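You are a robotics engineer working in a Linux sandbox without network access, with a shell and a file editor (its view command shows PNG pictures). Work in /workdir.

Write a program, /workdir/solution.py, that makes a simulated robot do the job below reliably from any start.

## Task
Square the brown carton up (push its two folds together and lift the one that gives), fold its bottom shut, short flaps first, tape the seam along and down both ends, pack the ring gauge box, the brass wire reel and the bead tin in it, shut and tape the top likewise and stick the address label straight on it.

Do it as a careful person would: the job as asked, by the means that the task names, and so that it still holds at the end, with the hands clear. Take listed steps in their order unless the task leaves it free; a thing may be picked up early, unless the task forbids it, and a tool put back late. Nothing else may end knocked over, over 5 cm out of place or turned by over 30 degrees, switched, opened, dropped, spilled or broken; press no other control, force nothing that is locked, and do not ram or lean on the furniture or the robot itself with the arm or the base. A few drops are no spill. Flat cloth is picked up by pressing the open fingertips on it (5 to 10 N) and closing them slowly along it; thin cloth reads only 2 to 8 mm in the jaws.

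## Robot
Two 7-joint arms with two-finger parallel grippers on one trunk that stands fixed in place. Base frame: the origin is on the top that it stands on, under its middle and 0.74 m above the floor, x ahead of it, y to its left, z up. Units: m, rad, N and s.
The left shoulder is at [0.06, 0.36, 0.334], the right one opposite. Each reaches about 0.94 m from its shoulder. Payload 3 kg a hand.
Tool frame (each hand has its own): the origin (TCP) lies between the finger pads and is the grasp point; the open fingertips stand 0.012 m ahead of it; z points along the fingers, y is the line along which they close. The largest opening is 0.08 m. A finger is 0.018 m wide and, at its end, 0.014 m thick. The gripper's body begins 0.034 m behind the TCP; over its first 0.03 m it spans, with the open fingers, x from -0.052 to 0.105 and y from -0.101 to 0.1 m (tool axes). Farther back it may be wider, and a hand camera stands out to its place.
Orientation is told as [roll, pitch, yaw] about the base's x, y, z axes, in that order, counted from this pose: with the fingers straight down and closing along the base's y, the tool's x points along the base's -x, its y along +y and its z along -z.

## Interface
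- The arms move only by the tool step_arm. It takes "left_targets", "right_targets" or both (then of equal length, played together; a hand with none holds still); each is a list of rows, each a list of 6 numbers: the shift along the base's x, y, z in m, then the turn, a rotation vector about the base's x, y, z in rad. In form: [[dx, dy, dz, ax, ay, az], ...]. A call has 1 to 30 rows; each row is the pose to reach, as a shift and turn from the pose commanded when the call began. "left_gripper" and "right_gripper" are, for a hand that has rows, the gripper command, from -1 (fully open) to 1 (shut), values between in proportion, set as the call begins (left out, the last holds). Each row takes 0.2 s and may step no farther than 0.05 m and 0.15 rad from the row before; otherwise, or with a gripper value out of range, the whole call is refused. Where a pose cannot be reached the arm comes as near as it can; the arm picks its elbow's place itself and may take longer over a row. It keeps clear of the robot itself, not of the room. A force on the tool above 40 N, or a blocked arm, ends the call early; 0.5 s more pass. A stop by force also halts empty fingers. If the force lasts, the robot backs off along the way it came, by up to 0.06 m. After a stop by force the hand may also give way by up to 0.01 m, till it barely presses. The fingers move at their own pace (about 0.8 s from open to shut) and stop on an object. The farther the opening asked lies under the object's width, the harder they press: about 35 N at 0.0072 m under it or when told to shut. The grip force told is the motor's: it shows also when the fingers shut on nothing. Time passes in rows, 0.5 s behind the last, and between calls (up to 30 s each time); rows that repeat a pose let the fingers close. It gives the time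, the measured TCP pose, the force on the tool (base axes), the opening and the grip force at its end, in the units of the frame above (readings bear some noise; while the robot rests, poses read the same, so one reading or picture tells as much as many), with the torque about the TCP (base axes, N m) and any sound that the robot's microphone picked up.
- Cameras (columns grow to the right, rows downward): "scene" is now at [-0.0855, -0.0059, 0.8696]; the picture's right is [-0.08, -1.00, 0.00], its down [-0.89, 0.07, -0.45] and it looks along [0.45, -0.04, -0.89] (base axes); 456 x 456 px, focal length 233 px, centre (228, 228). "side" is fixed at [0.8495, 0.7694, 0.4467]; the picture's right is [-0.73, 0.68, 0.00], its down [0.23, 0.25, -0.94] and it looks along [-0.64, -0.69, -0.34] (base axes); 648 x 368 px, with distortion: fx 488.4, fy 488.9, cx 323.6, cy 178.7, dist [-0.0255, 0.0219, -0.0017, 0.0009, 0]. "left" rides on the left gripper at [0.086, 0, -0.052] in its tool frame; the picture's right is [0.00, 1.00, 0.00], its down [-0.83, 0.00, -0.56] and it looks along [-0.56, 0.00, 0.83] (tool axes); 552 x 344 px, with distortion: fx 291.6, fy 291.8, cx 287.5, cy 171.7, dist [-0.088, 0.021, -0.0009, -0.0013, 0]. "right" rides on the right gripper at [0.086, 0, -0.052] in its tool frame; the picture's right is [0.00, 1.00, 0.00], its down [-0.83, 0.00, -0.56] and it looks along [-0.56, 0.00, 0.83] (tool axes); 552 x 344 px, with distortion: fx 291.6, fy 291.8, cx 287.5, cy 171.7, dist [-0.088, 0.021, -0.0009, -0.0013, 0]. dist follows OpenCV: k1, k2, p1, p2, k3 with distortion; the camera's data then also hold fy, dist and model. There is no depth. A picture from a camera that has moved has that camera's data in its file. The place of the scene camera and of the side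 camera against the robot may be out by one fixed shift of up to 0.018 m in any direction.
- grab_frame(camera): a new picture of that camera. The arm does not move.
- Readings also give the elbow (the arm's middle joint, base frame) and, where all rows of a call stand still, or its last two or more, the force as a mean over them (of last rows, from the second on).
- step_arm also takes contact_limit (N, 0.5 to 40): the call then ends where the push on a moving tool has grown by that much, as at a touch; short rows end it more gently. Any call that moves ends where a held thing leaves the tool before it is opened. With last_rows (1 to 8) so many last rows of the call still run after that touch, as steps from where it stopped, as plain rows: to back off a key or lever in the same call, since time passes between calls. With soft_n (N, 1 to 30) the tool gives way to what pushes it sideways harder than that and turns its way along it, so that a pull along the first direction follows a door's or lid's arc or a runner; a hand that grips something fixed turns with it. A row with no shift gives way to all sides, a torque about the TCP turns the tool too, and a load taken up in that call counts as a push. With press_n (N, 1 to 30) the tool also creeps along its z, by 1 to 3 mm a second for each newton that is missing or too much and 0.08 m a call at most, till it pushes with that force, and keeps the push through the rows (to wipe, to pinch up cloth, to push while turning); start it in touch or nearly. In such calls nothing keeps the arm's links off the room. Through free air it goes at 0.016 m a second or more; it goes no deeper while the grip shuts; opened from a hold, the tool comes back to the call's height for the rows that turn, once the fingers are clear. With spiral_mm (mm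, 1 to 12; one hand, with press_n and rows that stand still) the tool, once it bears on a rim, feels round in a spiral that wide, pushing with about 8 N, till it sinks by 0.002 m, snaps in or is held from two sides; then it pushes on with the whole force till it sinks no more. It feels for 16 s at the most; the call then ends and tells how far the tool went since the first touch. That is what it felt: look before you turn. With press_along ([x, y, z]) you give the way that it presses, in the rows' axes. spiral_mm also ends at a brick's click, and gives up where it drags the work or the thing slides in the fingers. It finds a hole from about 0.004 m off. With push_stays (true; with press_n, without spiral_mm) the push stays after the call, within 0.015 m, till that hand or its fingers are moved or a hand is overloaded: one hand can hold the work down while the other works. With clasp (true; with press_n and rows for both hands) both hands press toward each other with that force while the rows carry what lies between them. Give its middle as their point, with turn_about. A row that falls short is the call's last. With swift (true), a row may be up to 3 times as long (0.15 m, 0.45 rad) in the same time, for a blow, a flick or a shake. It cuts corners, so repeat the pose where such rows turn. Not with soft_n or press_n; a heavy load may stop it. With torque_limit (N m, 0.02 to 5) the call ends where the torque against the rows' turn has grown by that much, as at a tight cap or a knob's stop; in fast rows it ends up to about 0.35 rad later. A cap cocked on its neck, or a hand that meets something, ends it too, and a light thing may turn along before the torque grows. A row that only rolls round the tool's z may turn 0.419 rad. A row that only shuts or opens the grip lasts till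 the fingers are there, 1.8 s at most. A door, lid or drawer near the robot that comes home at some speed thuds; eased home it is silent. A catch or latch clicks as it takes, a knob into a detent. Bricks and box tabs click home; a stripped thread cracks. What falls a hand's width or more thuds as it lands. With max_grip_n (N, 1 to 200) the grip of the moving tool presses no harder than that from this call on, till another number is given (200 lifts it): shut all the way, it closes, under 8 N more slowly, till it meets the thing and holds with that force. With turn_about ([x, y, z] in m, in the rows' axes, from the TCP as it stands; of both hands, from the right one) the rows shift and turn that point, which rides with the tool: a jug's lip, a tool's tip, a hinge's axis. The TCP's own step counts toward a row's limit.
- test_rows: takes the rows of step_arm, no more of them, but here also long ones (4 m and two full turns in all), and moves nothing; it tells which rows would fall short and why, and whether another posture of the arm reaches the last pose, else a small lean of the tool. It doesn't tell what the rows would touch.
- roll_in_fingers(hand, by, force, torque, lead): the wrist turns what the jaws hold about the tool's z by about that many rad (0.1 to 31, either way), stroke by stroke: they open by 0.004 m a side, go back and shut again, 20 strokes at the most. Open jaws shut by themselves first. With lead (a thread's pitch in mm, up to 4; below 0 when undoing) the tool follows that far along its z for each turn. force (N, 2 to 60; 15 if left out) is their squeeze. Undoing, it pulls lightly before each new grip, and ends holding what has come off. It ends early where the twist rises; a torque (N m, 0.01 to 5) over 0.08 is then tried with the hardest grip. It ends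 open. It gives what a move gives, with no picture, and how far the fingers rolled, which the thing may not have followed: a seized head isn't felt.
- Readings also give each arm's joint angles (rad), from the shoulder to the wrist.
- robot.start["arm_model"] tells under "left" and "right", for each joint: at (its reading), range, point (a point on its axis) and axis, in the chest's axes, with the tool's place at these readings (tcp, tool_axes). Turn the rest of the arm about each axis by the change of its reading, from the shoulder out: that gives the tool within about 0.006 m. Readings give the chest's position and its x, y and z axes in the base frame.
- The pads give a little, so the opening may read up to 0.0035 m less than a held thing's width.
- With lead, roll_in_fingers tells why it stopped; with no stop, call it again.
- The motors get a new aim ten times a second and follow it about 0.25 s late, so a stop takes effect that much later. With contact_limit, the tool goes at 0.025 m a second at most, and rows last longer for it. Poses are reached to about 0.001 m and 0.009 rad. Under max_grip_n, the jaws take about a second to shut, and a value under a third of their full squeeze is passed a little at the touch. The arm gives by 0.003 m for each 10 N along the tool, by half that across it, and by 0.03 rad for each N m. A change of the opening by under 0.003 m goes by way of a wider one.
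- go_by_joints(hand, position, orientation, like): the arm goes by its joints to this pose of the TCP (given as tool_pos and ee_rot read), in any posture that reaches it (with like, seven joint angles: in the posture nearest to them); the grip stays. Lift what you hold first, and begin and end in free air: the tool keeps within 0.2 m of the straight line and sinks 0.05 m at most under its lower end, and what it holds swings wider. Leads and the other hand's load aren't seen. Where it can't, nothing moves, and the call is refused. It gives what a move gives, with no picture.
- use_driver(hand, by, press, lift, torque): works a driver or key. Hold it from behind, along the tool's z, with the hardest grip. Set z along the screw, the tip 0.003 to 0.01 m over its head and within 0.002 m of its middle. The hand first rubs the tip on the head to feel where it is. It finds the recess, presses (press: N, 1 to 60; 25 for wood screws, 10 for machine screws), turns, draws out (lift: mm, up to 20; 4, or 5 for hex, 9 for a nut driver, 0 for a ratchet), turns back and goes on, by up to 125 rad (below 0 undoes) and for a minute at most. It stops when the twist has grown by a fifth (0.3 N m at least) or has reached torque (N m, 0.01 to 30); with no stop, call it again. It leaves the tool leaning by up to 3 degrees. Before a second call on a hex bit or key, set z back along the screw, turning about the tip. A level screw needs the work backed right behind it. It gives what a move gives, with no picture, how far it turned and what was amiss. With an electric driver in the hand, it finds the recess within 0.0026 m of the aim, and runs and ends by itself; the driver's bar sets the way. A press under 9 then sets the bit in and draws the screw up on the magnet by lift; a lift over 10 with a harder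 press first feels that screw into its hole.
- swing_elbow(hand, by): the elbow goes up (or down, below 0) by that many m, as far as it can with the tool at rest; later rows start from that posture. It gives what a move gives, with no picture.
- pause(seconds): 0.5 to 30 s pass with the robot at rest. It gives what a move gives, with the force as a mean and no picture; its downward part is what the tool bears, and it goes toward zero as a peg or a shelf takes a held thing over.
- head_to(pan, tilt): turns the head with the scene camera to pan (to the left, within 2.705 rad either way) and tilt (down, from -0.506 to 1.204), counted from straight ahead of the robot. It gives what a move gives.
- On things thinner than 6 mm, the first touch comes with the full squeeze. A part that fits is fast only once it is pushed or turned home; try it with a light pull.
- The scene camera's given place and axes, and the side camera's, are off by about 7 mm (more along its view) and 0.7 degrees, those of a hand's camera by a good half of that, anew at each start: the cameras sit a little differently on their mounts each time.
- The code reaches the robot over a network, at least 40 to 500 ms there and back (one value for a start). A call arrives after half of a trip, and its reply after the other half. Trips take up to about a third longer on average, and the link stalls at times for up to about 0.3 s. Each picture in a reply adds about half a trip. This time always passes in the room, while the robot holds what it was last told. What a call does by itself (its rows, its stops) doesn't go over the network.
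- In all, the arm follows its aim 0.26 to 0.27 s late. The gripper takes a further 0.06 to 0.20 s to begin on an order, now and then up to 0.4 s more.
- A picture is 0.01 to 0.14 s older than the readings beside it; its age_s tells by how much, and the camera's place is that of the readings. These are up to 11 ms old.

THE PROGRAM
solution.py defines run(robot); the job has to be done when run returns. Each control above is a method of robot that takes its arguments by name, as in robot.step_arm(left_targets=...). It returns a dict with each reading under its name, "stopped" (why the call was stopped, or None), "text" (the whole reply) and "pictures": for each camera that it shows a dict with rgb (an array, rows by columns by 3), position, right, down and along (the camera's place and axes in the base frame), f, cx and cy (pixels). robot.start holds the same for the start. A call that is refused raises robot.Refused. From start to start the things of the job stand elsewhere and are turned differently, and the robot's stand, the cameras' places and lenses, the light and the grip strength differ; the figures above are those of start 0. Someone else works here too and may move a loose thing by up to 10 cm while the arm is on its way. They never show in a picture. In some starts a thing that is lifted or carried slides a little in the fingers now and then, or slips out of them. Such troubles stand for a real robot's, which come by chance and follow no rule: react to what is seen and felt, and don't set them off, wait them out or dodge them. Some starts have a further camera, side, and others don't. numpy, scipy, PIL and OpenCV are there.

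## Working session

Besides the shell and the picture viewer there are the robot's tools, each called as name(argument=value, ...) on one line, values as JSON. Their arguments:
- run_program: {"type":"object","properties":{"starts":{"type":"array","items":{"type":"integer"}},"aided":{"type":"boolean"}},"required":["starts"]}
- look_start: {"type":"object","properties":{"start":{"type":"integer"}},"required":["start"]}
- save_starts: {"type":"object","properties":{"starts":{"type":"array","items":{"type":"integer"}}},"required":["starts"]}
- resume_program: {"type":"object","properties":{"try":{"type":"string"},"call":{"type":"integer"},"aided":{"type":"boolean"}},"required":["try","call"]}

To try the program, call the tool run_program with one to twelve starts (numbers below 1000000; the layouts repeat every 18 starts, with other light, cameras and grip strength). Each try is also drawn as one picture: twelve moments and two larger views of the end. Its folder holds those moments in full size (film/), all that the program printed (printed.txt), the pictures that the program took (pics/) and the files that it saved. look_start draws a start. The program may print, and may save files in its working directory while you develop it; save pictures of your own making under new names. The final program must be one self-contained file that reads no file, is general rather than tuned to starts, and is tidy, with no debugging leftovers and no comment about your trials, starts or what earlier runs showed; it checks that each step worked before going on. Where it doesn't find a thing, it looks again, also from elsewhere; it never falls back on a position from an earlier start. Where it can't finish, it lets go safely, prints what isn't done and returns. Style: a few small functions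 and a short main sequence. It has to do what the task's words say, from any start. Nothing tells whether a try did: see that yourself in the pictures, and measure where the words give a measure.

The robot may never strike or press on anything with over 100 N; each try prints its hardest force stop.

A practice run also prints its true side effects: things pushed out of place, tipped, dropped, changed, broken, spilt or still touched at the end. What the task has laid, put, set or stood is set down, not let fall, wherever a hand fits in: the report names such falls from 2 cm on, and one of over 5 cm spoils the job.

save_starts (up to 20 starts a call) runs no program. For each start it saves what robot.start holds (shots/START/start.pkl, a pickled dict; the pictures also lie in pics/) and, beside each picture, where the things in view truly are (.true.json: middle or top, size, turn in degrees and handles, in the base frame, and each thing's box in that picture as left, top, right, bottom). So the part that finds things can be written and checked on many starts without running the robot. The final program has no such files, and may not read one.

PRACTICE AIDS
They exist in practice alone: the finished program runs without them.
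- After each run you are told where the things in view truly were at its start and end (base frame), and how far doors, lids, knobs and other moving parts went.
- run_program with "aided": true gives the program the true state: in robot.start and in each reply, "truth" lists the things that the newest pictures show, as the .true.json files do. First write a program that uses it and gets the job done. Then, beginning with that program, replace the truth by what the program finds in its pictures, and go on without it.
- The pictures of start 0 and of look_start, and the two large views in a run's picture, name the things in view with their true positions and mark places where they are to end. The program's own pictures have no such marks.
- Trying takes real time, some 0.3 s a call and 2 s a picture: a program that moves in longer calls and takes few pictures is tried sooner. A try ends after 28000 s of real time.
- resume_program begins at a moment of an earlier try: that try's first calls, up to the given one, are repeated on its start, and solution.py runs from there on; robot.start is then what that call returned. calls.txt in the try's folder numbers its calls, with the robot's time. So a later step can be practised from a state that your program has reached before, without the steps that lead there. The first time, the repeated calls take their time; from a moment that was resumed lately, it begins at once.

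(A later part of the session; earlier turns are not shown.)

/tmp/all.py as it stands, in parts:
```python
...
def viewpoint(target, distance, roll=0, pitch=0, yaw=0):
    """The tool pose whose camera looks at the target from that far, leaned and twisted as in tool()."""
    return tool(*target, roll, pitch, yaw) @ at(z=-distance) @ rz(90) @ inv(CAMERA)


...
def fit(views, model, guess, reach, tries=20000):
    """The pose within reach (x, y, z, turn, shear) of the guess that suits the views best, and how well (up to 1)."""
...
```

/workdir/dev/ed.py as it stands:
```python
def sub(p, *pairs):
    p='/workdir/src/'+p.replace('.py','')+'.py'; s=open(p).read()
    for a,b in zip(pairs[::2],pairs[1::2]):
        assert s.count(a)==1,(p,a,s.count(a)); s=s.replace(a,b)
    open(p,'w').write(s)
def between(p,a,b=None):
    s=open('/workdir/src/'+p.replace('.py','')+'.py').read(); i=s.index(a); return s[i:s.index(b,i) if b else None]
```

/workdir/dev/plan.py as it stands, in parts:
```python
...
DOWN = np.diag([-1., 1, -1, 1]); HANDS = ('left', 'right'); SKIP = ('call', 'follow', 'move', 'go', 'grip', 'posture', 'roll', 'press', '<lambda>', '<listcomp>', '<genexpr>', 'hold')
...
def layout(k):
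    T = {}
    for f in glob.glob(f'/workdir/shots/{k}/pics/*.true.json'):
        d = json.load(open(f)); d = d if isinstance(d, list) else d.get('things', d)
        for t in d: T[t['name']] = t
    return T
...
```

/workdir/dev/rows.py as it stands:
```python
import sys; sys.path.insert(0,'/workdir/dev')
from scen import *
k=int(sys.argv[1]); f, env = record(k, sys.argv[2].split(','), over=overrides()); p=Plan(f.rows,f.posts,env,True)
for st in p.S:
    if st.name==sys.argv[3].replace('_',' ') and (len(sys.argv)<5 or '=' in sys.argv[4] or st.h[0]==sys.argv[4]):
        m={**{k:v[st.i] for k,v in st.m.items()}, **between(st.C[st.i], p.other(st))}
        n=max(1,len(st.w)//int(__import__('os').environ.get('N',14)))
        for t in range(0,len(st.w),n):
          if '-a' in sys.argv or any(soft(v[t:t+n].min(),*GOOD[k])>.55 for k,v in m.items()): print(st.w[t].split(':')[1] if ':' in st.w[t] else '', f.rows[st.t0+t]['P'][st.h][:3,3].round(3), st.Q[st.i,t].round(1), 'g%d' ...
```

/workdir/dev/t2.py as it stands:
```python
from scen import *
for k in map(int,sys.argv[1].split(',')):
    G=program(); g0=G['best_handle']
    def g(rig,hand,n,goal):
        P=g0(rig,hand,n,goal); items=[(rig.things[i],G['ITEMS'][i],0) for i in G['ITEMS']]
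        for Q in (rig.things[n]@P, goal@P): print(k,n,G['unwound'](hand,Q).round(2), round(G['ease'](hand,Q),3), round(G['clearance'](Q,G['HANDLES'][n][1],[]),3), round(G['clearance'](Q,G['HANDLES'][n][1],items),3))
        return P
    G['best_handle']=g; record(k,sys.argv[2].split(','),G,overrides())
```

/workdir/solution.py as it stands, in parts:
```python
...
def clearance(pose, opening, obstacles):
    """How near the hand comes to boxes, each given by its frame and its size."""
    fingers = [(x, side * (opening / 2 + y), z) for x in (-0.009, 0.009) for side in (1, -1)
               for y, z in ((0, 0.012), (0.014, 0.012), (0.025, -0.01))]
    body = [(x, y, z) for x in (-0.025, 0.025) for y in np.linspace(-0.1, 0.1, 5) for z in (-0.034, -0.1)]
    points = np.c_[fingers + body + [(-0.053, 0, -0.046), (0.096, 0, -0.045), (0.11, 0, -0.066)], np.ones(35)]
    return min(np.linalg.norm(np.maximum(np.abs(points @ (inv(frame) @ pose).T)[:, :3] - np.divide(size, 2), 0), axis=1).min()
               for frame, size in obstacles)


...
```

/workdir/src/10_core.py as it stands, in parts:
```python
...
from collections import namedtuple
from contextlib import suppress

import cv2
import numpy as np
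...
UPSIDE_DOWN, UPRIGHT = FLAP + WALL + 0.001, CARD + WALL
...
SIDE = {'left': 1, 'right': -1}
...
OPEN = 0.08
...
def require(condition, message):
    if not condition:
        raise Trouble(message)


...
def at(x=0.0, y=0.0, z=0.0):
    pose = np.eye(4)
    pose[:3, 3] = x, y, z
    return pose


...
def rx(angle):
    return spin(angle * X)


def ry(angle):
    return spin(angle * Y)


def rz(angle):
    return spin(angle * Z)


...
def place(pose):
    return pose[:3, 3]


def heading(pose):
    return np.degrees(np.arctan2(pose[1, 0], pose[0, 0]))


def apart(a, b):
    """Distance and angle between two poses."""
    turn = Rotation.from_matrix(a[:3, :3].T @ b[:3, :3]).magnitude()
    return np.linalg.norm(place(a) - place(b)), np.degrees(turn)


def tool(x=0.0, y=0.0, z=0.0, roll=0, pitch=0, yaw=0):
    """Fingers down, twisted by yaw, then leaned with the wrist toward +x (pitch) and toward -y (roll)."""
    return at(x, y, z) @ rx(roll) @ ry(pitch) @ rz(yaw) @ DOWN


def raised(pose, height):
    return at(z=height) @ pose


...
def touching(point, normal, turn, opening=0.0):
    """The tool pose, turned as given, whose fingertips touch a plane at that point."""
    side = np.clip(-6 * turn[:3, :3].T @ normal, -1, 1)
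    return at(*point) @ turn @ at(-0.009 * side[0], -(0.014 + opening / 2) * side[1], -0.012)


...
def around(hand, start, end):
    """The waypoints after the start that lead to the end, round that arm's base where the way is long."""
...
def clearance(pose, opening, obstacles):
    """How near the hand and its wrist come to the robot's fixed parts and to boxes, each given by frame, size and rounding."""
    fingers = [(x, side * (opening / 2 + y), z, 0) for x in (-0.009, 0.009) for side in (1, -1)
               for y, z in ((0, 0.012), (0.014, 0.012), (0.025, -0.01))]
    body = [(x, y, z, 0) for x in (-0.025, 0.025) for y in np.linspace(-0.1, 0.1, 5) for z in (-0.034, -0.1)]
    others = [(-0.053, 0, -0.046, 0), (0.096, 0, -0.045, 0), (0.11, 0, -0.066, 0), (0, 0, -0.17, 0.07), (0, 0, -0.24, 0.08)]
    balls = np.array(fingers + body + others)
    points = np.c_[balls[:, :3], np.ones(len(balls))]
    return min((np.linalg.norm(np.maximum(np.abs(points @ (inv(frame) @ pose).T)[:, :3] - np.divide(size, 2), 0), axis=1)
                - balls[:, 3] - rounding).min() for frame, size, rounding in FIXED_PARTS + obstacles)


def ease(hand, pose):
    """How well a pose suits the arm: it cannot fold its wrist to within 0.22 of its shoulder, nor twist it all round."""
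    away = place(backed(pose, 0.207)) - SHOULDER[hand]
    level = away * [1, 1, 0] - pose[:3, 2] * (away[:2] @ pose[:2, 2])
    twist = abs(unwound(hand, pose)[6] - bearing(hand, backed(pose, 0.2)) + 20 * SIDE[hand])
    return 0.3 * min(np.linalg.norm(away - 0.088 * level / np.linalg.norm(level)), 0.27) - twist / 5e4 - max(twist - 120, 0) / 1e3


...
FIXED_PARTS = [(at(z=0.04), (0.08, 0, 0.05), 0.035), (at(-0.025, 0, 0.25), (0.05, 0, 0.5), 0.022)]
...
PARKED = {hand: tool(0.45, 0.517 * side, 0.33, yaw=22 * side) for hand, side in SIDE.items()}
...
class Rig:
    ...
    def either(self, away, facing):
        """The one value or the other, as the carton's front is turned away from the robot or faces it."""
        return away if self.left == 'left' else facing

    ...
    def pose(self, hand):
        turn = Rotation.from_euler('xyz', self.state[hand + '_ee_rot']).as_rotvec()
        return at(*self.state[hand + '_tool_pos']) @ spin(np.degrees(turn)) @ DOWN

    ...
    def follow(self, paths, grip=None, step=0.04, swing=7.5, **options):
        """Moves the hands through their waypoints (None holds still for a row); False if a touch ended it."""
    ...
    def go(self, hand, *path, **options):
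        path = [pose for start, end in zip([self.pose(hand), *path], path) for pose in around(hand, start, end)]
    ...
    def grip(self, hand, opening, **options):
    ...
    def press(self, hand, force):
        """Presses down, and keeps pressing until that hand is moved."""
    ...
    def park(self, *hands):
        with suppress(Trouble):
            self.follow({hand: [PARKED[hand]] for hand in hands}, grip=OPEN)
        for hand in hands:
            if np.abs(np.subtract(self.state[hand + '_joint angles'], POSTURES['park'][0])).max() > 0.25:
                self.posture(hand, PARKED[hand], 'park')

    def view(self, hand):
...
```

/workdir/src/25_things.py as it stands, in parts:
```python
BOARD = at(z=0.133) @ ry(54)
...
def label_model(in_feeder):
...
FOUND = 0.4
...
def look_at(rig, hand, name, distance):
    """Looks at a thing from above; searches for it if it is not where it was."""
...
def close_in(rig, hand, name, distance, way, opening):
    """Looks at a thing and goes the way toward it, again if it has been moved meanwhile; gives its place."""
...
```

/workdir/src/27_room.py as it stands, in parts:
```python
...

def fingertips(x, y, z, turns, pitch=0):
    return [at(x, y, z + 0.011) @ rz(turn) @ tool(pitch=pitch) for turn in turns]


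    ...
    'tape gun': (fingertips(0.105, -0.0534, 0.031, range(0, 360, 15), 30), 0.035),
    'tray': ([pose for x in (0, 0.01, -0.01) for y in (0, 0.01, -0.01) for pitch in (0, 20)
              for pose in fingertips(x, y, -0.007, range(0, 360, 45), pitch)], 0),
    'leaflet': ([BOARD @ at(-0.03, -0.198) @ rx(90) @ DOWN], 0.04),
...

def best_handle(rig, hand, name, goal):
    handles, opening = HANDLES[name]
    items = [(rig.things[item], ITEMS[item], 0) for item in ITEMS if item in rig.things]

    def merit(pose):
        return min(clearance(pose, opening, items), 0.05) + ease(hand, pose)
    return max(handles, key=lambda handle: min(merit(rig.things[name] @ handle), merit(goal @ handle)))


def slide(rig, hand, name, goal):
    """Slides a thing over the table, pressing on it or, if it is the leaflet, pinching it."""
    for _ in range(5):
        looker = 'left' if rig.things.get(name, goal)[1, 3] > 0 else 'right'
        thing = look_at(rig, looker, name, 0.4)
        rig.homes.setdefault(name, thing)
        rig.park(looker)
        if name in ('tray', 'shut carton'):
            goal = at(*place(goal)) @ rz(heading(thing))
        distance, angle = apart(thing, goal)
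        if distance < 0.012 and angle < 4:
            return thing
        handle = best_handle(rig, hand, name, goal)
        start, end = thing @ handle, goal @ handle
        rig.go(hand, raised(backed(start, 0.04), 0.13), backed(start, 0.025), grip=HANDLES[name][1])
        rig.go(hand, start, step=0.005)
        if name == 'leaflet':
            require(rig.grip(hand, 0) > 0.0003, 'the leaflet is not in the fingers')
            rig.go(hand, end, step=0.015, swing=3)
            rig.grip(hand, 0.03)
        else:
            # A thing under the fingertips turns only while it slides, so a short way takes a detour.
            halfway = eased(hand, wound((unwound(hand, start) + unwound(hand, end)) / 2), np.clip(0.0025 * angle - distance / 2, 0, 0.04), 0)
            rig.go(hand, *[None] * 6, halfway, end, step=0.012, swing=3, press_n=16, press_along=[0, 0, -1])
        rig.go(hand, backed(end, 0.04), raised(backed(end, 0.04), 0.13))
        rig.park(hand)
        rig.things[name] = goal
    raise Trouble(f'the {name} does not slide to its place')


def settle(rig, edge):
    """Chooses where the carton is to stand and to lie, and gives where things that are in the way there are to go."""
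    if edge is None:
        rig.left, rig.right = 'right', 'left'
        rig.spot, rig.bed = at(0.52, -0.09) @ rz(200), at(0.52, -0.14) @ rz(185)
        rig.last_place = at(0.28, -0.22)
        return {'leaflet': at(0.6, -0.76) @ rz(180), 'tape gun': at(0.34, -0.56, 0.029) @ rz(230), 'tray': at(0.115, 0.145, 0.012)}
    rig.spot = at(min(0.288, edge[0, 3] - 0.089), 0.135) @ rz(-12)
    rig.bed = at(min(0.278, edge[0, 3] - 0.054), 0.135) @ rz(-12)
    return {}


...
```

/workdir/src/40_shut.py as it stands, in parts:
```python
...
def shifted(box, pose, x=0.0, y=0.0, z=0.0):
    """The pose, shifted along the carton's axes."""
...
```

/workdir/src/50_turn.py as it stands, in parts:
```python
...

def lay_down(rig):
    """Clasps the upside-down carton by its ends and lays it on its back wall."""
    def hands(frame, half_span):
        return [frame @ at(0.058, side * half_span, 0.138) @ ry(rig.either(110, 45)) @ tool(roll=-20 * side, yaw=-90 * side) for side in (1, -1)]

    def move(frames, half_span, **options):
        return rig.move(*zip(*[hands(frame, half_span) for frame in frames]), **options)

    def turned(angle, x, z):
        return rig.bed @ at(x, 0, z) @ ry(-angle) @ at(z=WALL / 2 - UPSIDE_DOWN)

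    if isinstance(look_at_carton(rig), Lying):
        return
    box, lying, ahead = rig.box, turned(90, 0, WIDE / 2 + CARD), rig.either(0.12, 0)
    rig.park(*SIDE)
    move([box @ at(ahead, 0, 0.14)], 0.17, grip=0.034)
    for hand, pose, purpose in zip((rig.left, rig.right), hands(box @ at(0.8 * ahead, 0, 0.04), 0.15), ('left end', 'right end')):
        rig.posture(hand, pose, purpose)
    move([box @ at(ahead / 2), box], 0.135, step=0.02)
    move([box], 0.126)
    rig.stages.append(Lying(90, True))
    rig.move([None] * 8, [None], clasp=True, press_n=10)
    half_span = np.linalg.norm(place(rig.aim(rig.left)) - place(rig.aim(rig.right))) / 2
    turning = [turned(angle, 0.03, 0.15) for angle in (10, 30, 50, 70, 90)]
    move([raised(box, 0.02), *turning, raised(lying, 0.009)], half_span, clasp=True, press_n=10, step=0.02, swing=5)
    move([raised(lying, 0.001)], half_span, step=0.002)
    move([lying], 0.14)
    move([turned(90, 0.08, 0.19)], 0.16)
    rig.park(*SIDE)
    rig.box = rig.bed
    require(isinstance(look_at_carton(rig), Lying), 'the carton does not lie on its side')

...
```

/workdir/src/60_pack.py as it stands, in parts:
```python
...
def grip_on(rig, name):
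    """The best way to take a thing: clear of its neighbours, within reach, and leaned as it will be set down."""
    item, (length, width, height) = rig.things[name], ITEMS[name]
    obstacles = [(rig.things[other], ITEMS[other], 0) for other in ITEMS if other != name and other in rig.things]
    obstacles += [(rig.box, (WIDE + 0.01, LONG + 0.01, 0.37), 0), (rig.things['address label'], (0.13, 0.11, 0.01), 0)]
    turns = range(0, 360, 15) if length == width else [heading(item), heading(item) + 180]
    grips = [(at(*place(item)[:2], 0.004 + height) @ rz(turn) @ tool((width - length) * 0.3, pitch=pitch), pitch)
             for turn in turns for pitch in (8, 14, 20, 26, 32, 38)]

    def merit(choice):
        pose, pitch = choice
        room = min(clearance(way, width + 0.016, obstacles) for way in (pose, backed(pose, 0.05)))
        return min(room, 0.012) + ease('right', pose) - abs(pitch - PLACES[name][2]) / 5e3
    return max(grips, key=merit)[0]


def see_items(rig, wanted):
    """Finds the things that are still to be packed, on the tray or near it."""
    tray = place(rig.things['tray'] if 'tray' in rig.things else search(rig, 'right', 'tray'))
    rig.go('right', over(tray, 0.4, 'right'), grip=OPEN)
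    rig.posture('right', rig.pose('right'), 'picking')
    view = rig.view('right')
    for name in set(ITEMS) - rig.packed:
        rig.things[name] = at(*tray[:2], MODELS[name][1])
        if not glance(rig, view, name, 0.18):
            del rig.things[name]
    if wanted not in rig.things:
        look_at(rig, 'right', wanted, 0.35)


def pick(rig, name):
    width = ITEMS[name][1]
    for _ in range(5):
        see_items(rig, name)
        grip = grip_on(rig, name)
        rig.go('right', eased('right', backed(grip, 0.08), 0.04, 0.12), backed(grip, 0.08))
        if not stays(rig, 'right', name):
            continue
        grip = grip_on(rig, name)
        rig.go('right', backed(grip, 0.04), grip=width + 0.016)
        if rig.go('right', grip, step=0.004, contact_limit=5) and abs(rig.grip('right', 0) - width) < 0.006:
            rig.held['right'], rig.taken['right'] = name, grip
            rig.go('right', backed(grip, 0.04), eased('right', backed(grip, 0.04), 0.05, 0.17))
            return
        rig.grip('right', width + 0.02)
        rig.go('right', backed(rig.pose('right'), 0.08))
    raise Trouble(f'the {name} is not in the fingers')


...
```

```bash
cd /workdir/dev; python - <<'E'
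from ed import *
sub('27_room', between('27_room', "    def merit(pose):", "\n\ndef slide"), """    def merit(handle):
        start, end = rig.things[name] @ handle, goal @ handle
        return min(clearance(start, opening, items), clearance(end, opening, []), 0.05) + min(ease(hand, start), ease(hand, end))
    return max(handles, key=merit)
""", """        handle = best_handle(rig, hand, name, goal)
""", """        if name == 'tray':
            see_items(rig)
        handle = best_handle(rig, hand, name, goal)
""", "for pitch in (0, 20)\n", "for pitch in (0, 15, 30)\n")
sub('60_pack', "def see_items(rig, wanted):", "def see_items(rig):", """    if wanted not in rig.things:
        look_at(rig, 'right', wanted, 0.35)
""", "", """        see_items(rig, name)
""", """        see_items(rig)
        if name not in rig.things:
            look_at(rig, 'right', name, 0.35)
""")
E
python t2.py 3,4 make | grep tray; python scen.py 3,4 make,square,stand,lay,stand2 | cut -c1-250 | sed 's/\[.*\] //'
```

```text
3 tray [  0.06   0.18   0.02  -0.26 -15.     0.   179.  ] 0.08 0.007 0.006
3 tray [  0.12   0.14   0.02  -0.26 -15.     0.   179.  ] 0.08 0.026 0.004
4 tray [  0.09   0.14   0.02   0.    -0.     0.   181.  ] 0.08 0.012 0.009
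4 tray [  0.12   0.14   0.02   0.    -0.     0.   181.  ] 0.079 0.033 0.0
3 park R env=-0.054@slide:slid+20
3 park L arms=0.010@slide:slid+16 cross=-0.024@slide:slid+16
3 picking R lim4=-0.004@park:park+310 arms=0.010@slide:slid+16 cross=-0.024@slide:slid+16
3 park L lim4=0.061@lay_down:lay_+15
3 left end R lim6=-1.170@lay_down:lay_+26 sv=0.027@lay_down:lay_+24 err=-0.015@lay_down:lay_+24 env=-0.060@lay_down:lay_+26 jump=4.0
3 right end L sv=0.024@lay_down:lay_+24 err=-0.009@lay_down:lay_+24 jump=2.7
3 total 112.8
4 park R env=-0.053@slide:slid+20
4 picking R lim4=0.067@park:park+310
4 park L env=-0.004@slide:slid+25
4 park L lim4=0.061@lay_down:lay_+15
4 left end R lim6=-1.170@lay_down:lay_+26 sv=0.027@lay_down:lay_+24 err=-0.015@lay_down:lay_+24 env=-0.017@lay_down:lay_+25 jump=4.0
4 right end L sv=0.024@lay_down:lay_+24 err=-0.009@lay_down:lay_+24 jump=2.7
4 total 92.3
```

```bash
cd /workdir/dev; python - <<'E'
from ed import *
sub('27_room', between('27_room', "def fingertips", "\n\ndef best_handle"), '''def fingertips(points, turns, pitches=(0,), twists=(0,)):
    return [at(x, y, z + 0.011) @ rz(turn) @ tool(pitch=pitch, yaw=twist) for (x, y, z), turn, pitch, twist in product(points, turns, pitches, twists)]


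# The poses, in a thing's frame, by which a hand may slide it, best first, and the opening of the fingers.
HANDLES = {
    'flat carton': (fingertips(product((0, 0.04, -0.04), (0.03, -0.04), [0.012]), [90]), OPEN),
    'shut carton': (fingertips([(0, 0, UPRIGHT)], range(0, 360, 90)), OPEN),
    'tape gun': (fingertips([(0.105, -0.0534, 0.031)], range(0, 360, 15), [30]), 0.035),
    'tray': (fingertips(product((0, 0.008, -0.008), (0, 0.008, -0.008), [-0.007]), range(0, 360, 45), (10, 25), (0, 90, -90)), 0),
    'leaflet': ([BOARD @ at(-0.03, -0.198) @ rx(90) @ DOWN], 0.04),
}
''', "clearance(start, opening, items), clearance(end, opening, []), 0.05)", "3 * clearance(start, opening, items), clearance(start, opening, []), clearance(end, opening, []), 0.05)")
sub('10_core', "from contextlib import suppress\n", "from contextlib import suppress\nfrom itertools import product\n", "in FIXED_PARTS + obstacles)", "in obstacles)", "come to the robot's fixed parts and to boxes", "come to boxes")
sub('27_room', "3 * clearance(start, opening, items), clearance(start, opening, []), clearance(end, opening, []), 0.05)", "room, *[clearance(pose, opening, FIXED_PARTS) for pose in (start, end)], 0.05)",
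 "        return min(room", "        room = 4 * clearance(start, opening, items) if items else 1\n        return min(room")
sub('60_pack', "    obstacles = [(rig", "    obstacles = FIXED_PARTS + [(rig")
E
sed -i "s/G\['HANDLES'\]\[n\]\[1\],\[\])/G['HANDLES'][n][1],G['FIXED_PARTS'])/" t2.py
python t2.py 3,4 make | grep tray; python scen.py 3,4 make | cut -c1-250 | sed 's/\[.*\] //'; python scen.py 3,4 lay -o -w | cut -c1-250
```

```text
3 tray [ 0.07  0.18  0.02  7.19  6.95 -0.   44.  ] 0.08 0.024 0.005
3 tray [ 0.12  0.14  0.02  7.19  6.95 -0.   44.  ] 0.08 0.028 0.005
4 tray [  0.08   0.14   0.02   7.19  -6.95   0.   226.  ] 0.079 0.019 0.005
4 tray [  0.11   0.14   0.02   7.19  -6.95   0.   226.  ] 0.079 0.037 0.0
3 park R env=-0.054@slide:slid+20
3 park L arms=0.034@slide:slid+16 cross=-0.010@slide:slid+16
3 picking R lim4=0.085@park:park+311 arms=0.034@slide:slid+16 cross=-0.010@slide:slid+16
3 total 19.9
4 park R env=-0.053@slide:slid+20
4 picking R lim4=-0.009@park:park+311
4 total 14.3
left end right [1.7, -0.7, -1.7, 2.8, 0.0, -0.3, -2.3]
right end left [-0.8, 0.5, 1.6, 2.6, -2.0, 0.9, 1.0]
3 park L [-0.4 -0.4 0.0 2.5 0.0 1.0 -0.0] lim4=0.061@lay_down:lay_+15
3 left end R [1.7 -0.7 -1.7 2.8 0.0 -0.3 -2.3] lim4=0.004@lay_down:lay_+24 err=-0.005@lay_down:lay_+24 env=-0.013@lay_down:lay_+26
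3 right end L [-0.8 0.5 1.6 2.6 -2.0 0.9 1.0] jump=2.8
3 total 6.4
4 park L [-0.4 -0.4 0.0 2.5 0.0 1.0 -0.0] lim4=0.061@lay_down:lay_+15
4 left end R [1.7 -0.7 -1.7 2.8 0.0 -0.3 -2.3] lim4=0.004@lay_down:lay_+24 err=-0.005@lay_down:lay_+24
4 right end L [-0.8 0.5 1.6 2.6 -2.0 0.9 1.0] jump=2.8
4 total 3.6
```

```bash
cd /workdir/dev; python - <<'E'
from ed import *
sub('10_core', "self.follow({hand: [PARKED[hand]] for hand in hands}, grip=OPEN)", "self.follow({hand: around(hand, self.pose(hand), PARKED[hand]) for hand in hands}, grip=OPEN)")
E
N=22 python rows.py 3 lay left_end r -a | cut -c1-150; N=40 python rows.py 3 lay park l | cut -c1-150
```

```text
lay_+17 [ 0.52 -0.25  0.18] [ 1.7 -0.7 -1.7  2.8 -0.  -0.3 -2.3] g0 
lay_+18 [ 0.51 -0.24  0.15] [ 1.9 -0.8 -1.9  2.8  0.  -0.4 -2.4] g0 lim=0.11
lay_+19 [ 0.51 -0.23  0.14] [ 2.  -0.8 -1.9  2.8  0.  -0.5 -2.4] g0 lim=0.09
lay_+24 [ 0.5  -0.23  0.16] [ 1.9 -0.7 -1.8  2.9  0.1 -0.4 -2.3] g0 lim=0.12 err=-0.01
lay_+24 [ 0.46 -0.26  0.17] [ 1.7 -0.6 -1.6  3.   0.2 -0.4 -2.1] g0 lim=0.00
lay_+24 [ 0.45 -0.27  0.18] [ 1.3 -0.4 -1.2  3.   0.3 -0.1 -2. ] g5 lim=0.06
lay_+24 [ 0.46 -0.27  0.19] [ 1.  -0.3 -0.9  2.8  0.3  0.4 -1.8] g3 
lay_+24 [ 0.47 -0.27  0.2 ] [ 1.  -0.2 -0.9  2.6  0.3  0.8 -1.7] g3 
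lay_+24 [ 0.49 -0.27  0.21] [ 1.1  0.1 -1.   2.3  0.5  1.2 -1.8] g3 
lay_+24 [ 0.5  -0.27  0.21] [ 0.9  0.4 -0.9  2.   0.6  1.6 -1.8] g3 
lay_+24 [ 0.53 -0.27  0.18] [ 0.8  0.6 -0.8  1.8  0.6  1.8 -1.8] g3 env=-0.01
lay_+25 [ 0.54 -0.27  0.14] [ 0.7  0.7 -0.8  1.8  0.7  1.7 -1.9] g3 env=-0.01
lay_+27 [ 0.52 -0.28  0.17] [ 0.8  0.7 -0.8  1.9  0.6  1.8 -1.9] g3 env=0.01
lay_+27 [ 0.48 -0.3   0.22] [ 0.9  0.4 -0.9  2.   0.5  1.8 -1.8] g3 
park+311 [ 0.47 -0.32  0.25] [ 1.   0.3 -1.   2.1  0.4  1.7 -1.7] g3 
park+311 [ 0.46 -0.34  0.26] [ 1.   0.2 -1.1  2.1  0.3  1.6 -1.5] g3 
park+311 [ 0.46 -0.36  0.27] [ 1.1  0.1 -1.2  2.2  0.2  1.6 -1.2] g3 
park+311 [ 0.46 -0.38  0.28] [ 1.1 -0.1 -1.2  2.2  0.1  1.5 -1. ] g3 
park+311 [ 0.46 -0.4   0.28] [ 1.  -0.2 -1.1  2.3 -0.   1.4 -0.7] g3 
park+311 [ 0.46 -0.42  0.29] [ 0.9 -0.3 -1.   2.3 -0.1  1.4 -0.5] g3 
park+311 [ 0.46 -0.44  0.3 ] [ 0.8 -0.4 -1.   2.3 -0.2  1.3 -0.3] g3 
park+311 [ 0.45 -0.46  0.31] [ 0.7 -0.4 -0.9  2.4 -0.3  1.3 -0.1] g3 
park+311 [ 0.45 -0.48  0.31] [ 0.6 -0.5 -0.9  2.4 -0.3  1.2  0. ] g5 
park+311 [ 0.45 -0.5   0.32] [ 0.5 -0.5 -0.8  2.4 -0.4  1.2  0.2] g5 
park+311 [ 0.45 -0.52  0.33] [ 0.5 -0.5 -0.8  2.5 -0.4  1.1  0.3] g5 
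lay_+15 [0.43 0.27 0.3 ] [ 0.1 -0.7  0.2  3.   0.2  0.4 -0.4] g1 lim=0.09
lay_+15 [0.42 0.23 0.3 ] [ 0.1 -0.7  0.3  3.   0.2  0.3 -0.4] g1 lim=0.07
lay_+15 [0.42 0.19 0.29] [ 0.1 -0.7  0.4  3.   0.1  0.2 -0.4] g1 lim=0.06
lay_+15 [0.42 0.16 0.29] [ 0.1 -0.6  0.6  3.   0.1  0.1 -0.4] g1 lim=0.07
lay_+15 [0.41 0.12 0.29] [-0.  -0.6  0.8  2.9 -0.   0.1 -0.3] g1 lim=0.10
```

```bash
cd /workdir/dev; python - <<'E'
from ed import *
sub('50_turn', "        return [frame @ at(0.058, side * half_span, 0.138) @ ry(rig.either(110, 45)) @ tool(roll=-20 * side, yaw=-90 * side) for side in (1, -1)]\n",
"""        x, pitch, toe_in = rig.either((0.058, 110, 20), FACE)
        return [frame @ at(x, side * half_span, 0.138) @ ry(pitch) @ tool(roll=-toe_in * side, yaw=-90 * side) for side in (1, -1)]
""", "def lay_down", "FACE = 0.02, 45, 50\ndef lay_down")
E
for f in 0.02,45,50 0.0,50,50 0.0,45,60 0.02,60,55; do echo $f; python scen.py 3 lay -o FACE=$f | cut -c1-250 | grep -v "^[lr]"; done
```

```text
0.02,45,50
3 park L [-0.4 -0.4 0.0 2.5 0.0 1.0 -0.0] lim6=-0.295@lay_down:lay_+16 sv=0.029@lay_down:lay_+16
3 right end L [2.0 -1.6 -1.8 2.7 -2.8 0.9 0.4] lim5=-0.098@lay_down:lay_+19 env=0.008@lay_down:lay_+19 jump=4.1
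3 total 13.9
0.0,50,50
3 park L [-0.4 -0.4 0.0 2.5 0.0 1.0 -0.0] lim6=-0.379@lay_down:lay_+16 sv=0.042@lay_down:lay_+16
3 left end R [-1.3 0.8 1.3 2.4 0.8 0.5 -3.3] jump=2.4
3 right end L DEAD lim7=-1.087@park:park+311 err=-0.068@lay_down:lay_+18 env=0.003@lay_down:lay_+26 jump=6.5
3 total 331.1
0.0,45,60
3 park L [-0.4 -0.4 0.0 2.5 0.0 1.0 -0.0] lim7=-0.097@lay_down:lay_+16 sv=0.024@lay_down:lay_+16
3 right end L [1.9 0.3 -1.2 2.6 2.8 0.9 -3.6] lim5=-0.044@lay_down:lay_+20 env=0.011@lay_down:lay_+19
3 total 9.8
0.02,60,55
3 park L [-0.4 -0.4 0.0 2.5 0.0 1.0 -0.0] lim6=-0.634@lay_down:lay_+16
3 park R [-0.4 -0.4 0.0 2.5 0.0 1.0 -0.0] lim7=0.094@lay_down:lay_+16
3 left end R [-1.4 1.1 1.3 2.5 0.5 0.4 -3.2] jump=2.8
3 right end L DEAD lim7=-1.181@park:park+311 err=-0.078@lay_down:lay_+18 env=-0.009@lay_down:lay_+19 jump=6.9
3 total 436.6
```

```bash
cd /workdir/dev; python - <<'E'
from ed import *
sub('50_turn', "x, pitch, toe_in = rig.either((0.058, 110, 20), FACE)", "x, pitch, toe_in, twist = rig.either((0.058, 110, 20, -90), FACE)", "yaw=-90 * side)", "yaw=twist * side)", "FACE = 0.02, 45, 50", "FACE = 0.02, 45, 50, 90")
E
for f in 0.02,45,55,90 0.03,30,60,90 0.03,60,60,90 0.05,50,25,-90 0.05,55,30,-90; do echo $f; python scen.py 3 lay -o -a FACE=$f | cut -c1-250 | grep -v "^[lr]" | grep -v "park.*]$"; done
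```

```text
0.02,45,55,90
3 park L [-0.4 -0.4 0.0 2.5 0.0 1.0 -0.0] lim6=-0.407@lay_down:lay_+16 sv=0.045@lay_down:lay_+16
3 left end R [-0.2 0.3 0.2 2.3 1.4 1.2 -0.3]
3 right end L DEAD lim7=-4.937@park:park+311 err=-0.018@lay_down:lay_+20 env=-0.010@lay_down:lay_+27 jump=6.4
3 total 702.3
0.03,30,60,90
3 park L [-0.4 -0.4 0.0 2.5 0.0 1.0 -0.0] lim7=-0.412@lay_down:lay_+16
3 left end R [-0.9 0.4 0.8 2.3 1.0 1.1 0.1] lim2=-0.086@lay_down:lay_+26 env=-0.017@lay_down:lay_+28
3 right end L [2.0 -1.7 -1.9 2.6 -2.7 0.6 -2.7] lim2=-0.119@lay_down:lay_+26 sv=0.028@lay_down:lay_+25 jump=3.4
3 total 24.1
0.03,60,60,90
3 park L [-0.4 -0.4 0.0 2.5 0.0 1.0 -0.0] lim5=-0.086@lay_down:lay_+16
3 left end R [-0.3 0.3 0.1 2.4 1.4 1.3 -0.6]
3 right end L DEAD lim7=-6.182@lay_down:lay_+25 err=-0.019@lay_down:lay_+19 fore=-0.015@park:park+311 env=-0.078@lay_down:lay_+25 jump=5.8
3 total 1075.4
0.05,50,25,-90
3 park L [-0.4 -0.4 0.0 2.5 0.0 1.0 -0.0] lim4=0.026@lay_down:lay_+16
3 left end R [1.7 -0.9 -1.7 2.8 0.2 -0.3 -2.7] lim4=0.031@lay_down:lay_+25 env=0.006@lay_down:lay_+27 jump=2.4
3 right end L [-0.8 0.5 1.5 2.6 -2.2 1.0 1.1] jump=3.2
3 total 4.3
0.05,55,30,-90
3 park L [-0.4 -0.4 0.0 2.5 0.0 1.0 -0.0] lim4=-0.011@lay_down:lay_+16
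3 left end R [1.7 -1.1 -1.7 2.8 0.3 -0.3 -2.9] lim4=0.034@lay_down:lay_+25 jump=2.5
3 right end L [-0.8 0.7 1.5 2.7 -2.4 1.1 1.0] env=0.002@lay_down:lay_+19 jump=3.7
3 total 5.0
```

```bash
cd /workdir/dev; python - <<'E'
from ed import *
sub('50_turn', "        x, pitch, toe_in, twist = rig.either((0.058, 110, 20, -90), FACE)\n", "", "FACE = 0.02, 45, 50, 90\n", "",
"at(x, side * half_span, 0.138) @ ry(pitch) @ tool(roll=-toe_in * side, yaw=twist * side) for side in (1, -1)]", "at(0.058, side * half_span, 0.138) @ ry(rig.either(110, 50)) @ tool(roll=-rig.either(20, 25) * side, yaw=-90 * side)\n                for side in (1, -1)]",
"box @ at(ahead, 0, 0.14)], 0.17", "box @ at(*rig.either((0.12, 0, 0.14), (-0.05, 0, 0.12)))], 0.17", "turned(angle, 0.03, 0.15)", "turned(angle, ahead / 4, 0.15)")
E
python scen.py 3,4 lay -o -w | cut -c1-250;python scen.py 3 lay bed=0.50,-0.14,185 | cut -c1-250; python scen.py 3,4 stick -o | cut -c1-250; N=80 python rows.py 3 stick park l | cut -c1-150 | head -20
```

```text
left end right [-1.4, -0.8, 1.5, 2.7, 2.2, 1.3, -3.4]
right end left [-0.8, 0.5, 1.6, 2.7, -2.2, 1.0, 1.1]
3 park L [-0.4 -0.4 0.0 2.5 0.0 1.0 -0.0] lim4=0.071@lay_down:lay_+16
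3 left end R [-1.4 -0.8 1.5 2.7 2.2 1.3 -3.4] env=0.006@lay_down:lay_+27 jump=2.9
3 right end L [-0.8 0.5 1.6 2.7 -2.2 1.0 1.1] jump=3.3
3 total 2.5
4 park L [-0.4 -0.4 0.0 2.5 0.0 1.0 -0.0] lim4=0.071@lay_down:lay_+16
4 left end R [-1.4 -0.8 1.5 2.7 2.2 1.3 -3.4] jump=2.9
4 right end L [-0.8 0.5 1.6 2.7 -2.2 1.0 1.1] env=0.011@lay_down:lay_+19 jump=3.3
4 total 1.7
3 park L [-0.4 -0.4 0.0 2.5 0.0 1.0 -0.0] lim4=0.071@lay_down:lay_+16
3 left end R [-1.4 -0.8 1.5 2.7 2.1 1.3 -3.4] jump=2.9
3 right end L [-0.8 0.5 1.6 2.7 -2.2 1.0 1.1] jump=3.3
3 total 1.9
3 park L [-0.4 -0.4 0.1 2.5 0.0 1.0 -0.0] lim7=-1.044@park:park+311 sv=0.031@close_in:clos+4 pole=-0.052@close_in:clos+4 arms=0.034@stick_label:stic+12 cross=0.009@stick_label:stic+18
3 park R [-0.4 -0.4 0.1 2.5 0.0 1.0 -0.0] sv=0.042@stick_label:stic+18 arms=0.034@stick_label:stic+12 cross=0.009@stick_label:stic+18
3 total 55.8
4 park L [-0.4 -0.4 0.1 2.5 0.0 1.0 -0.0] lim6=-1.045@park:park+311 sv=0.009@stick_label:stic+8 err=-0.084@stick_label:stic+8 pole=-0.049@close_in:clos+4 cross=0.009@stick_label:stic+18
4 park R [-0.4 -0.4 0.1 2.5 0.0 1.0 -0.0] sv=0.042@stick_label:stic+18 cross=0.009@stick_label:stic+18
4 total 482.9
clos+4 [0.14 0.08 0.19] [ 0.1 -0.2  1.5  2.6 -0.4  1.4  0.7] g2 sv=0.03 pole=-0.01
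clos+4 [0.12 0.08 0.18] [-0.2 -0.3  1.9  2.5 -0.3  1.5  0.5] g2 pole=-0.05
clos+4 [0.14 0.08 0.15] [-0.3 -0.4  2.   2.5 -0.2  1.4  0.5] g2 pole=-0.04
clos+4 [0.16 0.08 0.12] [-0.4 -0.6  2.1  2.5 -0.2  1.2  0.4] g2 pole=-0.03
clos+4 [0.18 0.08 0.09] [-0.5 -0.7  2.2  2.5 -0.1  1.1  0.4] g2 pole=-0.03
take+2 [0.21 0.08 0.09] [-0.6 -0.7  2.2  2.5 -0.2  1.1  0.4] g1 pole=-0.03
take+2 [0.22 0.08 0.09] [-0.6 -0.7  2.1  2.5 -0.2  1.1  0.4] g1 pole=-0.04
take+3 [0.22 0.08 0.09] [-0.6 -0.7  2.1  2.5 -0.2  1.1  0.4] g1 pole=-0.04
take+4 [0.21 0.08 0.11] [-0.5 -0.6  2.1  2.5 -0.2  1.1  0.4] g1 pole=-0.03
take+4 [0.2  0.08 0.13] [-0.5 -0.6  2.   2.5 -0.2  1.2  0.4] g1 pole=-0.01
take+4 [0.2  0.08 0.14] [-0.4 -0.6  2.   2.5 -0.2  1.2  0.4] g1 pole=-0.01
take+5 [0.18 0.08 0.17] [-0.3 -0.5  1.9  2.5 -0.3  1.3  0.4] g1 pole=-0.00
take+5 [0.17 0.08 0.2 ] [-0.1 -0.3  1.7  2.5 -0.3  1.4  0.5] g1 pole=-0.01
take+5 [0.15 0.08 0.23] [ 0.2 -0.3  1.5  2.5 -0.4  1.6  0.5] g1 sv=0.05 pole=-0.02
stic+8 [0.17 0.07 0.24] [ 0.2 -0.3  1.3  2.5 -0.4  1.5  0.4] g1 pole=-0.01
stic+12 [ 0.47 -0.04  0.15] [-0.   0.5  0.9  2.4 -2.4  0.9  0.4] g1 arms=0.04
stic+12 [ 0.47 -0.04  0.15] [-0.   0.5  0.9  2.4 -2.4  0.9  0.4] g1 arms=0.03
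stic+13 [ 0.47 -0.04  0.15] [-0.   0.5  0.9  2.4 -2.4  0.9  0.4] g1 arms=0.03
stic+14 [ 0.47 -0.04  0.15] [-0.   0.5  0.9  2.4 -2.4  0.9  0.4] g1 arms=0.03
stic+18 [0.38 0.07 0.27] [ 0.  -0.4  0.7  2.6 -2.8  0.1  1.1] g1 lim=0.10 cross=0.01
```

```bash
cd /workdir/dev; sed -i "s/at(0.52, -0.14) @ rz(185)/at(0.51, -0.14) @ rz(185)/" ../src/27_room.py; cat > ../src/70_label.py <<'E'
# ---------------------------------------------------------------- the label
# Its frame lies in its middle, with x toward the end that stands out of the feeder.

LAB = 50, 90, 45
def on_label(label, x, z):
    """The right hand, pinching the label's end."""
    return label @ tool(x, 0, z, pitch=LAB[0], yaw=LAB[1]) @ ry(LAB[2])


def take_label(rig):
    label = close_in(rig, 'right', 'address label', 0.3, lambda seen: [on_label(seen, rig.either(0.15, 0.08), 0.11), on_label(seen, 0.09, 0.014)], 0.04)
    rig.go('right', on_label(label, 0.049, 0.014), step=0.008)
    rig.grip('right', 0)
    rig.go('right', on_label(label, 0.055, 0.03), on_label(label, 0.075, 0.06), step=0.004)
    rig.go('right', on_label(label, rig.either(0.12, 0.06), 0.16), step=0.02)


def stick_label(rig):
    """Lays the label on the front flap with the right hand and presses it on with the left, from its free end."""
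    def finger(x, z):
        return goal @ touching((x, 0, z), Z, tool(pitch=-18, roll=-29 * side))

    side = SIDE[rig.left]
    goal = rig.box @ at(0.033, -0.02 * side, UPRIGHT) @ rz(-90 * side)
    aside = shifted(rig.box, finger(-0.045, 0.08), 0.03, 0.16 * side, 0.1)
    rig.go('left', aside, grip=0)
    take_label(rig)
    rig.go('right', on_label(goal, 0.05, 0.16), on_label(goal, 0.016, 0.1), step=0.02, swing=5)
    hanging = goal @ at(0.016, 0, 0.1) @ ry(-51) @ at(-0.055)
    require(fit([rig.view('left')], label_model(False), hanging, (0.02, 0.02, 0.02, 15, 0), 4000)[1] > FOUND, 'the label is not in the fingers')
    rig.go('right', on_label(goal, 0.016, 0.087), on_label(goal, 0.032, 0.065), on_label(goal, 0.042, 0.045), step=0.004)
    rig.go('left', shifted(rig.box, finger(-0.08, 0.06), 0.05), finger(-0.05, 0.025), finger(-0.045, 0.008), finger(-0.045, 0.003))
    rig.press('left', 10)
    rig.grip('right', 0.01)
    rig.go('right', on_label(goal, 0.075, 0.04), step=0.003)
    rig.go('right', viewpoint(place(goal), 0.33, roll=47, pitch=rig.either(20, 0), yaw=heading(goal) + 90))
    for x in (-0.025, -0.005, 0.015, 0.032, 0.048):
        rig.go('left', raised(rig.pose('left'), 0.012), finger(x, 0.012), finger(x, 0.003))
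        rig.press('left', 10)
    rig.go('left', aside)
    label, score = fit([rig.view('right')], label_model(False), goal, (0.04, 0.04, 0, 25, 0), 4000)
    rig.park(*SIDE)
    if score < FOUND or apart(label, goal)[1] > 6:
        print('the label does not lie straight on the carton')


E
python - <<'E'
from scen import *
for k in range(18):
    T=layout(k); print(k, T['address label']['centre'][:2], T['address label']['yaw']-90, end='; ')
E
echo; python scen.py 0,11,13 stick | cut -c1-250| sed 's/\[.*\] //'; for l in 50,90,45 50,90,20 50,90,0 50,90,-45 50,90,65 50,-90,-45 50,-90,0 50,-90,45; do echo $l; python scen.py 3,4 stick LAB=$l | cut -c1-250| sed 's/\[.*\] //' | grep -v "total"; done
```

```text
0 [0.08, -0.13] 0.0; 1 [0.08, -0.13] 0.0; 2 [0.08, -0.13] 0.0; 3 [0.27, 0.08] -180.0; 4 [0.25, 0.057] -195.0; 5 [0.16, -0.09] 14.0; 6 [0.044, -0.146] 1.0; 7 [0.08, -0.13] 0.0; 8 [0.08, -0.13] 0.0; 9 [0.079, -0.166] 18.0; 10 [0.08, -0.13] 0.0; 11 [0.04, -0.133] -7.0; 12 [0.038, -0.181] -6.0; 13 [0.008, -0.171] -23.0; 14 [0.08, -0.13] 0.0; 15 [0.08, -0.13] 0.0; 16 [0.03, -0.13] 0.0; 17 [0.08, -0.13] 0.0; 
0 total 0.3
11 total 0.3
13 total 0.5
50,90,45
3 park L arms=-0.041@close_in:clos+4 cross=-0.064@close_in:clos+4
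3 park R lim7=-4.116@take_label:take+5 sv=0.004@close_in:clos+4 err=-0.016@close_in:clos+4 fore=-0.011@stick_label:stic+17 pole=-0.014@close_in:clos+4 env=-0.051@stick_label:stic+18 arms=-0.041@close_in:clos+4 cross=-
4 park L arms=-0.040@close_in:clos+4 cross=-0.059@close_in:clos+4
4 park R lim6=0.032@take_label:take+2 sv=0.028@stick_label:stic+10 pole=-0.019@close_in:clos+4 arms=-0.040@close_in:clos+4 cross=-0.059@close_in:clos+4
50,90,20
3 park L arms=-0.070@close_in:clos+4 cross=-0.070@close_in:clos+4
3 park R sv=0.028@stick_label:stic+10 pole=-0.047@take_label:take+2 arms=-0.070@close_in:clos+4 cross=-0.070@close_in:clos+4
4 park L arms=-0.065@close_in:clos+4 cross=-0.060@close_in:clos+4
4 park R pole=-0.039@close_in:clos+4 arms=-0.065@close_in:clos+4 cross=-0.060@close_in:clos+4
50,90,0
3 park L arms=-0.080@close_in:clos+4 cross=-0.073@close_in:clos+4
3 park R arms=-0.080@close_in:clos+4 cross=-0.073@close_in:clos+4
4 park L arms=-0.079@close_in:clos+4 cross=-0.066@close_in:clos+4
4 park R arms=-0.079@close_in:clos+4 cross=-0.066@close_in:clos+4
50,90,-45
3 park L arms=-0.094@close_in:clos+4 cross=-0.058@close_in:clos+4
3 park R lim6=-1.246@stick_label:stic+18 sv=0.035@stick_label:stic+10 env=-0.045@stick_label:stic+18 arms=-0.094@close_in:clos+4 cross=-0.058@close_in:clos+4
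4 park L arms=-0.093@close_in:clos+4 cross=-0.065@close_in:clos+4
4 park R lim6=0.046@stick_label:stic+13 sv=0.034@stick_label:stic+10 arms=-0.093@close_in:clos+4 cross=-0.065@close_in:clos+4
50,90,65
3 park L arms=-0.022@close_in:clos+4 cross=-0.054@close_in:clos+4
3 park R lim7=-2.564@close_in:clos+4 pole=-0.009@close_in:clos+4 env=-0.057@stick_label:stic+17 arms=-0.022@close_in:clos+4 cross=-0.054@close_in:clos+4
4 park L arms=-0.026@close_in:clos+4 cross=-0.065@close_in:clos+4
4 park R lim7=-1.741@close_in:clos+4 sv=0.026@close_in:clos+4 pole=-0.040@close_in:clos+4 env=-0.023@stick_label:stic+17 arms=-0.026@close_in:clos+4 cross=-0.065@close_in:clos+4
50,-90,-45
3 park L arms=-0.041@close_in:clos+4 cross=-0.064@close_in:clos+4
3 park R lim7=-2.503@stick_label:stic+17 sv=0.011@close_in:clos+4 err=-0.033@close_in:clos+4 fore=-0.022@stick_label:stic+17 pole=-0.014@close_in:clos+4 env=-0.044@stick_label:stic+17 arms=-0.041@close_in:clos+4 cross
4 park L arms=-0.040@close_in:clos+4 cross=-0.053@close_in:clos+4
4 park R lim6=-0.026@take_label:take+2 sv=0.020@stick_label:stic+10 err=-0.019@stick_label:stic+10 pole=-0.019@close_in:clos+4 arms=-0.040@close_in:clos+4 cross=-0.053@close_in:clos+4
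50,-90,0
3 park L arms=-0.073@close_in:clos+4 cross=-0.073@close_in:clos+4
3 park R arms=-0.073@close_in:clos+4 cross=-0.073@close_in:clos+4
4 park L arms=-0.078@close_in:clos+4 cross=-0.064@close_in:clos+4
4 park R pole=0.001@close_in:clos+4 arms=-0.078@close_in:clos+4 cross=-0.064@close_in:clos+4
50,-90,45
3 park L arms=-0.094@close_in:clos+4 cross=-0.057@close_in:clos+4
3 park R lim7=-1.133@park:park+311 sv=0.014@stick_label:stic+10 err=-0.029@stick_label:stic+10 env=-0.024@stick_label:stic+18 arms=-0.094@close_in:clos+4 cross=-0.057@close_in:clos+4
4 park L arms=-0.092@close_in:clos+4 cross=-0.064@close_in:clos+4
4 park R lim6=-1.321@stick_label:stic+18 sv=0.020@stick_label:stic+10 env=0.011@stick_label:stic+18 arms=-0.092@close_in:clos+4 cross=-0.064@close_in:clos+4
```

```bash
cd /workdir/dev; python - <<'E'
from ed import *
sub('70_label', "    rig.go('left', aside, grip=0)\n    take_label(rig)\n", "    take_label(rig)\n", "    hanging =", "    rig.go('left', aside, grip=0)\n    hanging =")
E
for l in 50,90,0 50,-90,0 50,90,10 50,-90,-10 50,90,-10; do echo $l; python scen.py 3,4 stick LAB=$l | cut -c1-250| sed 's/\[.*\] //' | grep -v "total"; done; N=30 python rows.py 3 stick park r -a LAB=50,90,0
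```

```text
50,90,0
50,-90,0
4 park R pole=0.001@close_in:clos+4
50,90,10
3 park R sv=0.023@park:park+311 err=-0.034@park:park+311 pole=-0.028@close_in:clos+4
50,-90,-10
3 park R sv=0.034@stick_label:stic+9 pole=-0.034@close_in:clos+4
4 park R sv=0.020@close_in:clos+4 err=-0.043@take_label:take+5 pole=0.001@close_in:clos+4
50,90,-10
4 park L arms=0.029@close_in:clos+4
4 park R arms=0.029@close_in:clos+4
 [ 0.45 -0.52  0.33] [-0.4 -0.4  0.1  2.5  0.   1.  -0. ] g5 
look+4 [ 0.5  -0.3   0.31] [-0.2 -0.2  0.3  2.3  0.2  1.3  0.2] g3 
look+4 [ 0.45 -0.09  0.29] [-0.   0.1  0.5  2.1  0.3  1.4  0.5] g3 
clos+4 [0.36 0.08 0.27] [0.2 0.4 0.6 1.8 0.3 1.5 0.7] g3 
clos+4 [0.34 0.08 0.26] [0.2 0.3 0.7 2.  0.2 1.3 0.1] g3 
clos+4 [0.32 0.08 0.25] [ 0.2  0.1  0.8  2.1  0.2  1.1 -0.4] g1 
clos+4 [0.3  0.08 0.24] [ 0.2  0.   0.9  2.3  0.1  0.9 -0.9] g1 
clos+4 [0.28 0.08 0.23] [ 0.2 -0.1  0.9  2.4 -0.   0.7 -1.3] g1 
clos+4 [0.26 0.08 0.22] [ 0.2 -0.1  1.   2.5 -0.3  0.6 -1.5] g1 
clos+4 [0.23 0.08 0.21] [ 0.2 -0.1  1.   2.5 -0.7  0.6 -1.7] g1 
clos+4 [0.21 0.08 0.2 ] [ 0.3 -0.   1.1  2.5 -1.   0.8 -1.9] g1 
clos+4 [0.19 0.08 0.18] [ 0.4  0.2  1.2  2.5 -1.3  1.1 -2.2] g2 
take+3 [0.22 0.08 0.09] [ 0.5  0.5  0.9  2.4 -1.6  1.2 -2. ] g2 
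take+5 [0.21 0.08 0.23] [ 0.3 -0.2  1.2  2.5 -1.   0.9 -2.5] g1 
stic+9 [0.26 0.04 0.24] [ 0.3 -0.4  0.9  2.7 -0.8  0.4 -2. ] g1 
stic+9 [ 0.32 -0.01  0.25] [ 0.5 -0.4  0.5  2.9 -0.4  0.1 -1.9] g1 
stic+9 [ 0.37 -0.05  0.25] [ 1.1 -0.3 -0.3  2.8  0.3  0.2 -1.9] g1 
stic+9 [ 0.43 -0.1   0.26] [ 1.1 -0.3 -0.6  2.7  0.7  0.5 -1.6] g3 
stic+9 [ 0.48 -0.14  0.26] [ 1.  -0.1 -0.7  2.4  0.9  1.  -1.1] g3 
stic+10 [ 0.5  -0.14  0.2 ] [ 0.9  0.2 -0.7  2.3  1.1  1.2 -0.9] g3 
stic+10 [ 0.5  -0.14  0.2 ] [ 0.9  0.2 -0.7  2.3  1.1  1.2 -0.9] g3 
stic+10 [ 0.5  -0.14  0.2 ] [ 0.9  0.2 -0.7  2.3  1.1  1.2 -0.9] g3 
stic+13 [ 0.5  -0.14  0.18] [ 0.9  0.3 -0.7  2.3  1.1  1.2 -0.9] g3 
stic+14 [ 0.51 -0.16  0.15] [ 0.9  0.4 -0.7  2.3  1.2  1.3 -1. ] g3 
stic+16 [ 0.51 -0.16  0.15] [ 0.9  0.4 -0.7  2.3  1.2  1.3 -1. ] g3 
stic+18 [ 0.53 -0.27  0.25] [ 0.8  0.3 -0.9  2.   0.7  1.6 -0.9] g3 
stic+20 [ 0.54 -0.28  0.28] [ 0.8  0.3 -0.9  1.9  0.6  1.7 -0.9] g3 
stic+22 [ 0.54 -0.28  0.28] [ 0.8  0.3 -0.9  1.9  0.6  1.7 -0.9] g3 
stic+22 [ 0.54 -0.28  0.28] [ 0.8  0.3 -0.9  1.9  0.6  1.7 -0.9] g3 
park+311 [ 0.51 -0.35  0.29] [ 0.9  0.1 -1.   2.1  0.4  1.5 -0.6] g3 
park+311 [ 0.48 -0.43  0.31] [ 0.8 -0.3 -0.9  2.3 -0.1  1.3 -0.1] g3 
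park+311 [ 0.46 -0.5   0.33] [ 0.5 -0.5 -0.8  2.4 -0.4  1.1  0.3] g5 
park+314 [ 0.45 -0.52  0.33] [-0.4 -0.4  0.   2.5  0.   1.  -0. ] g5 
```

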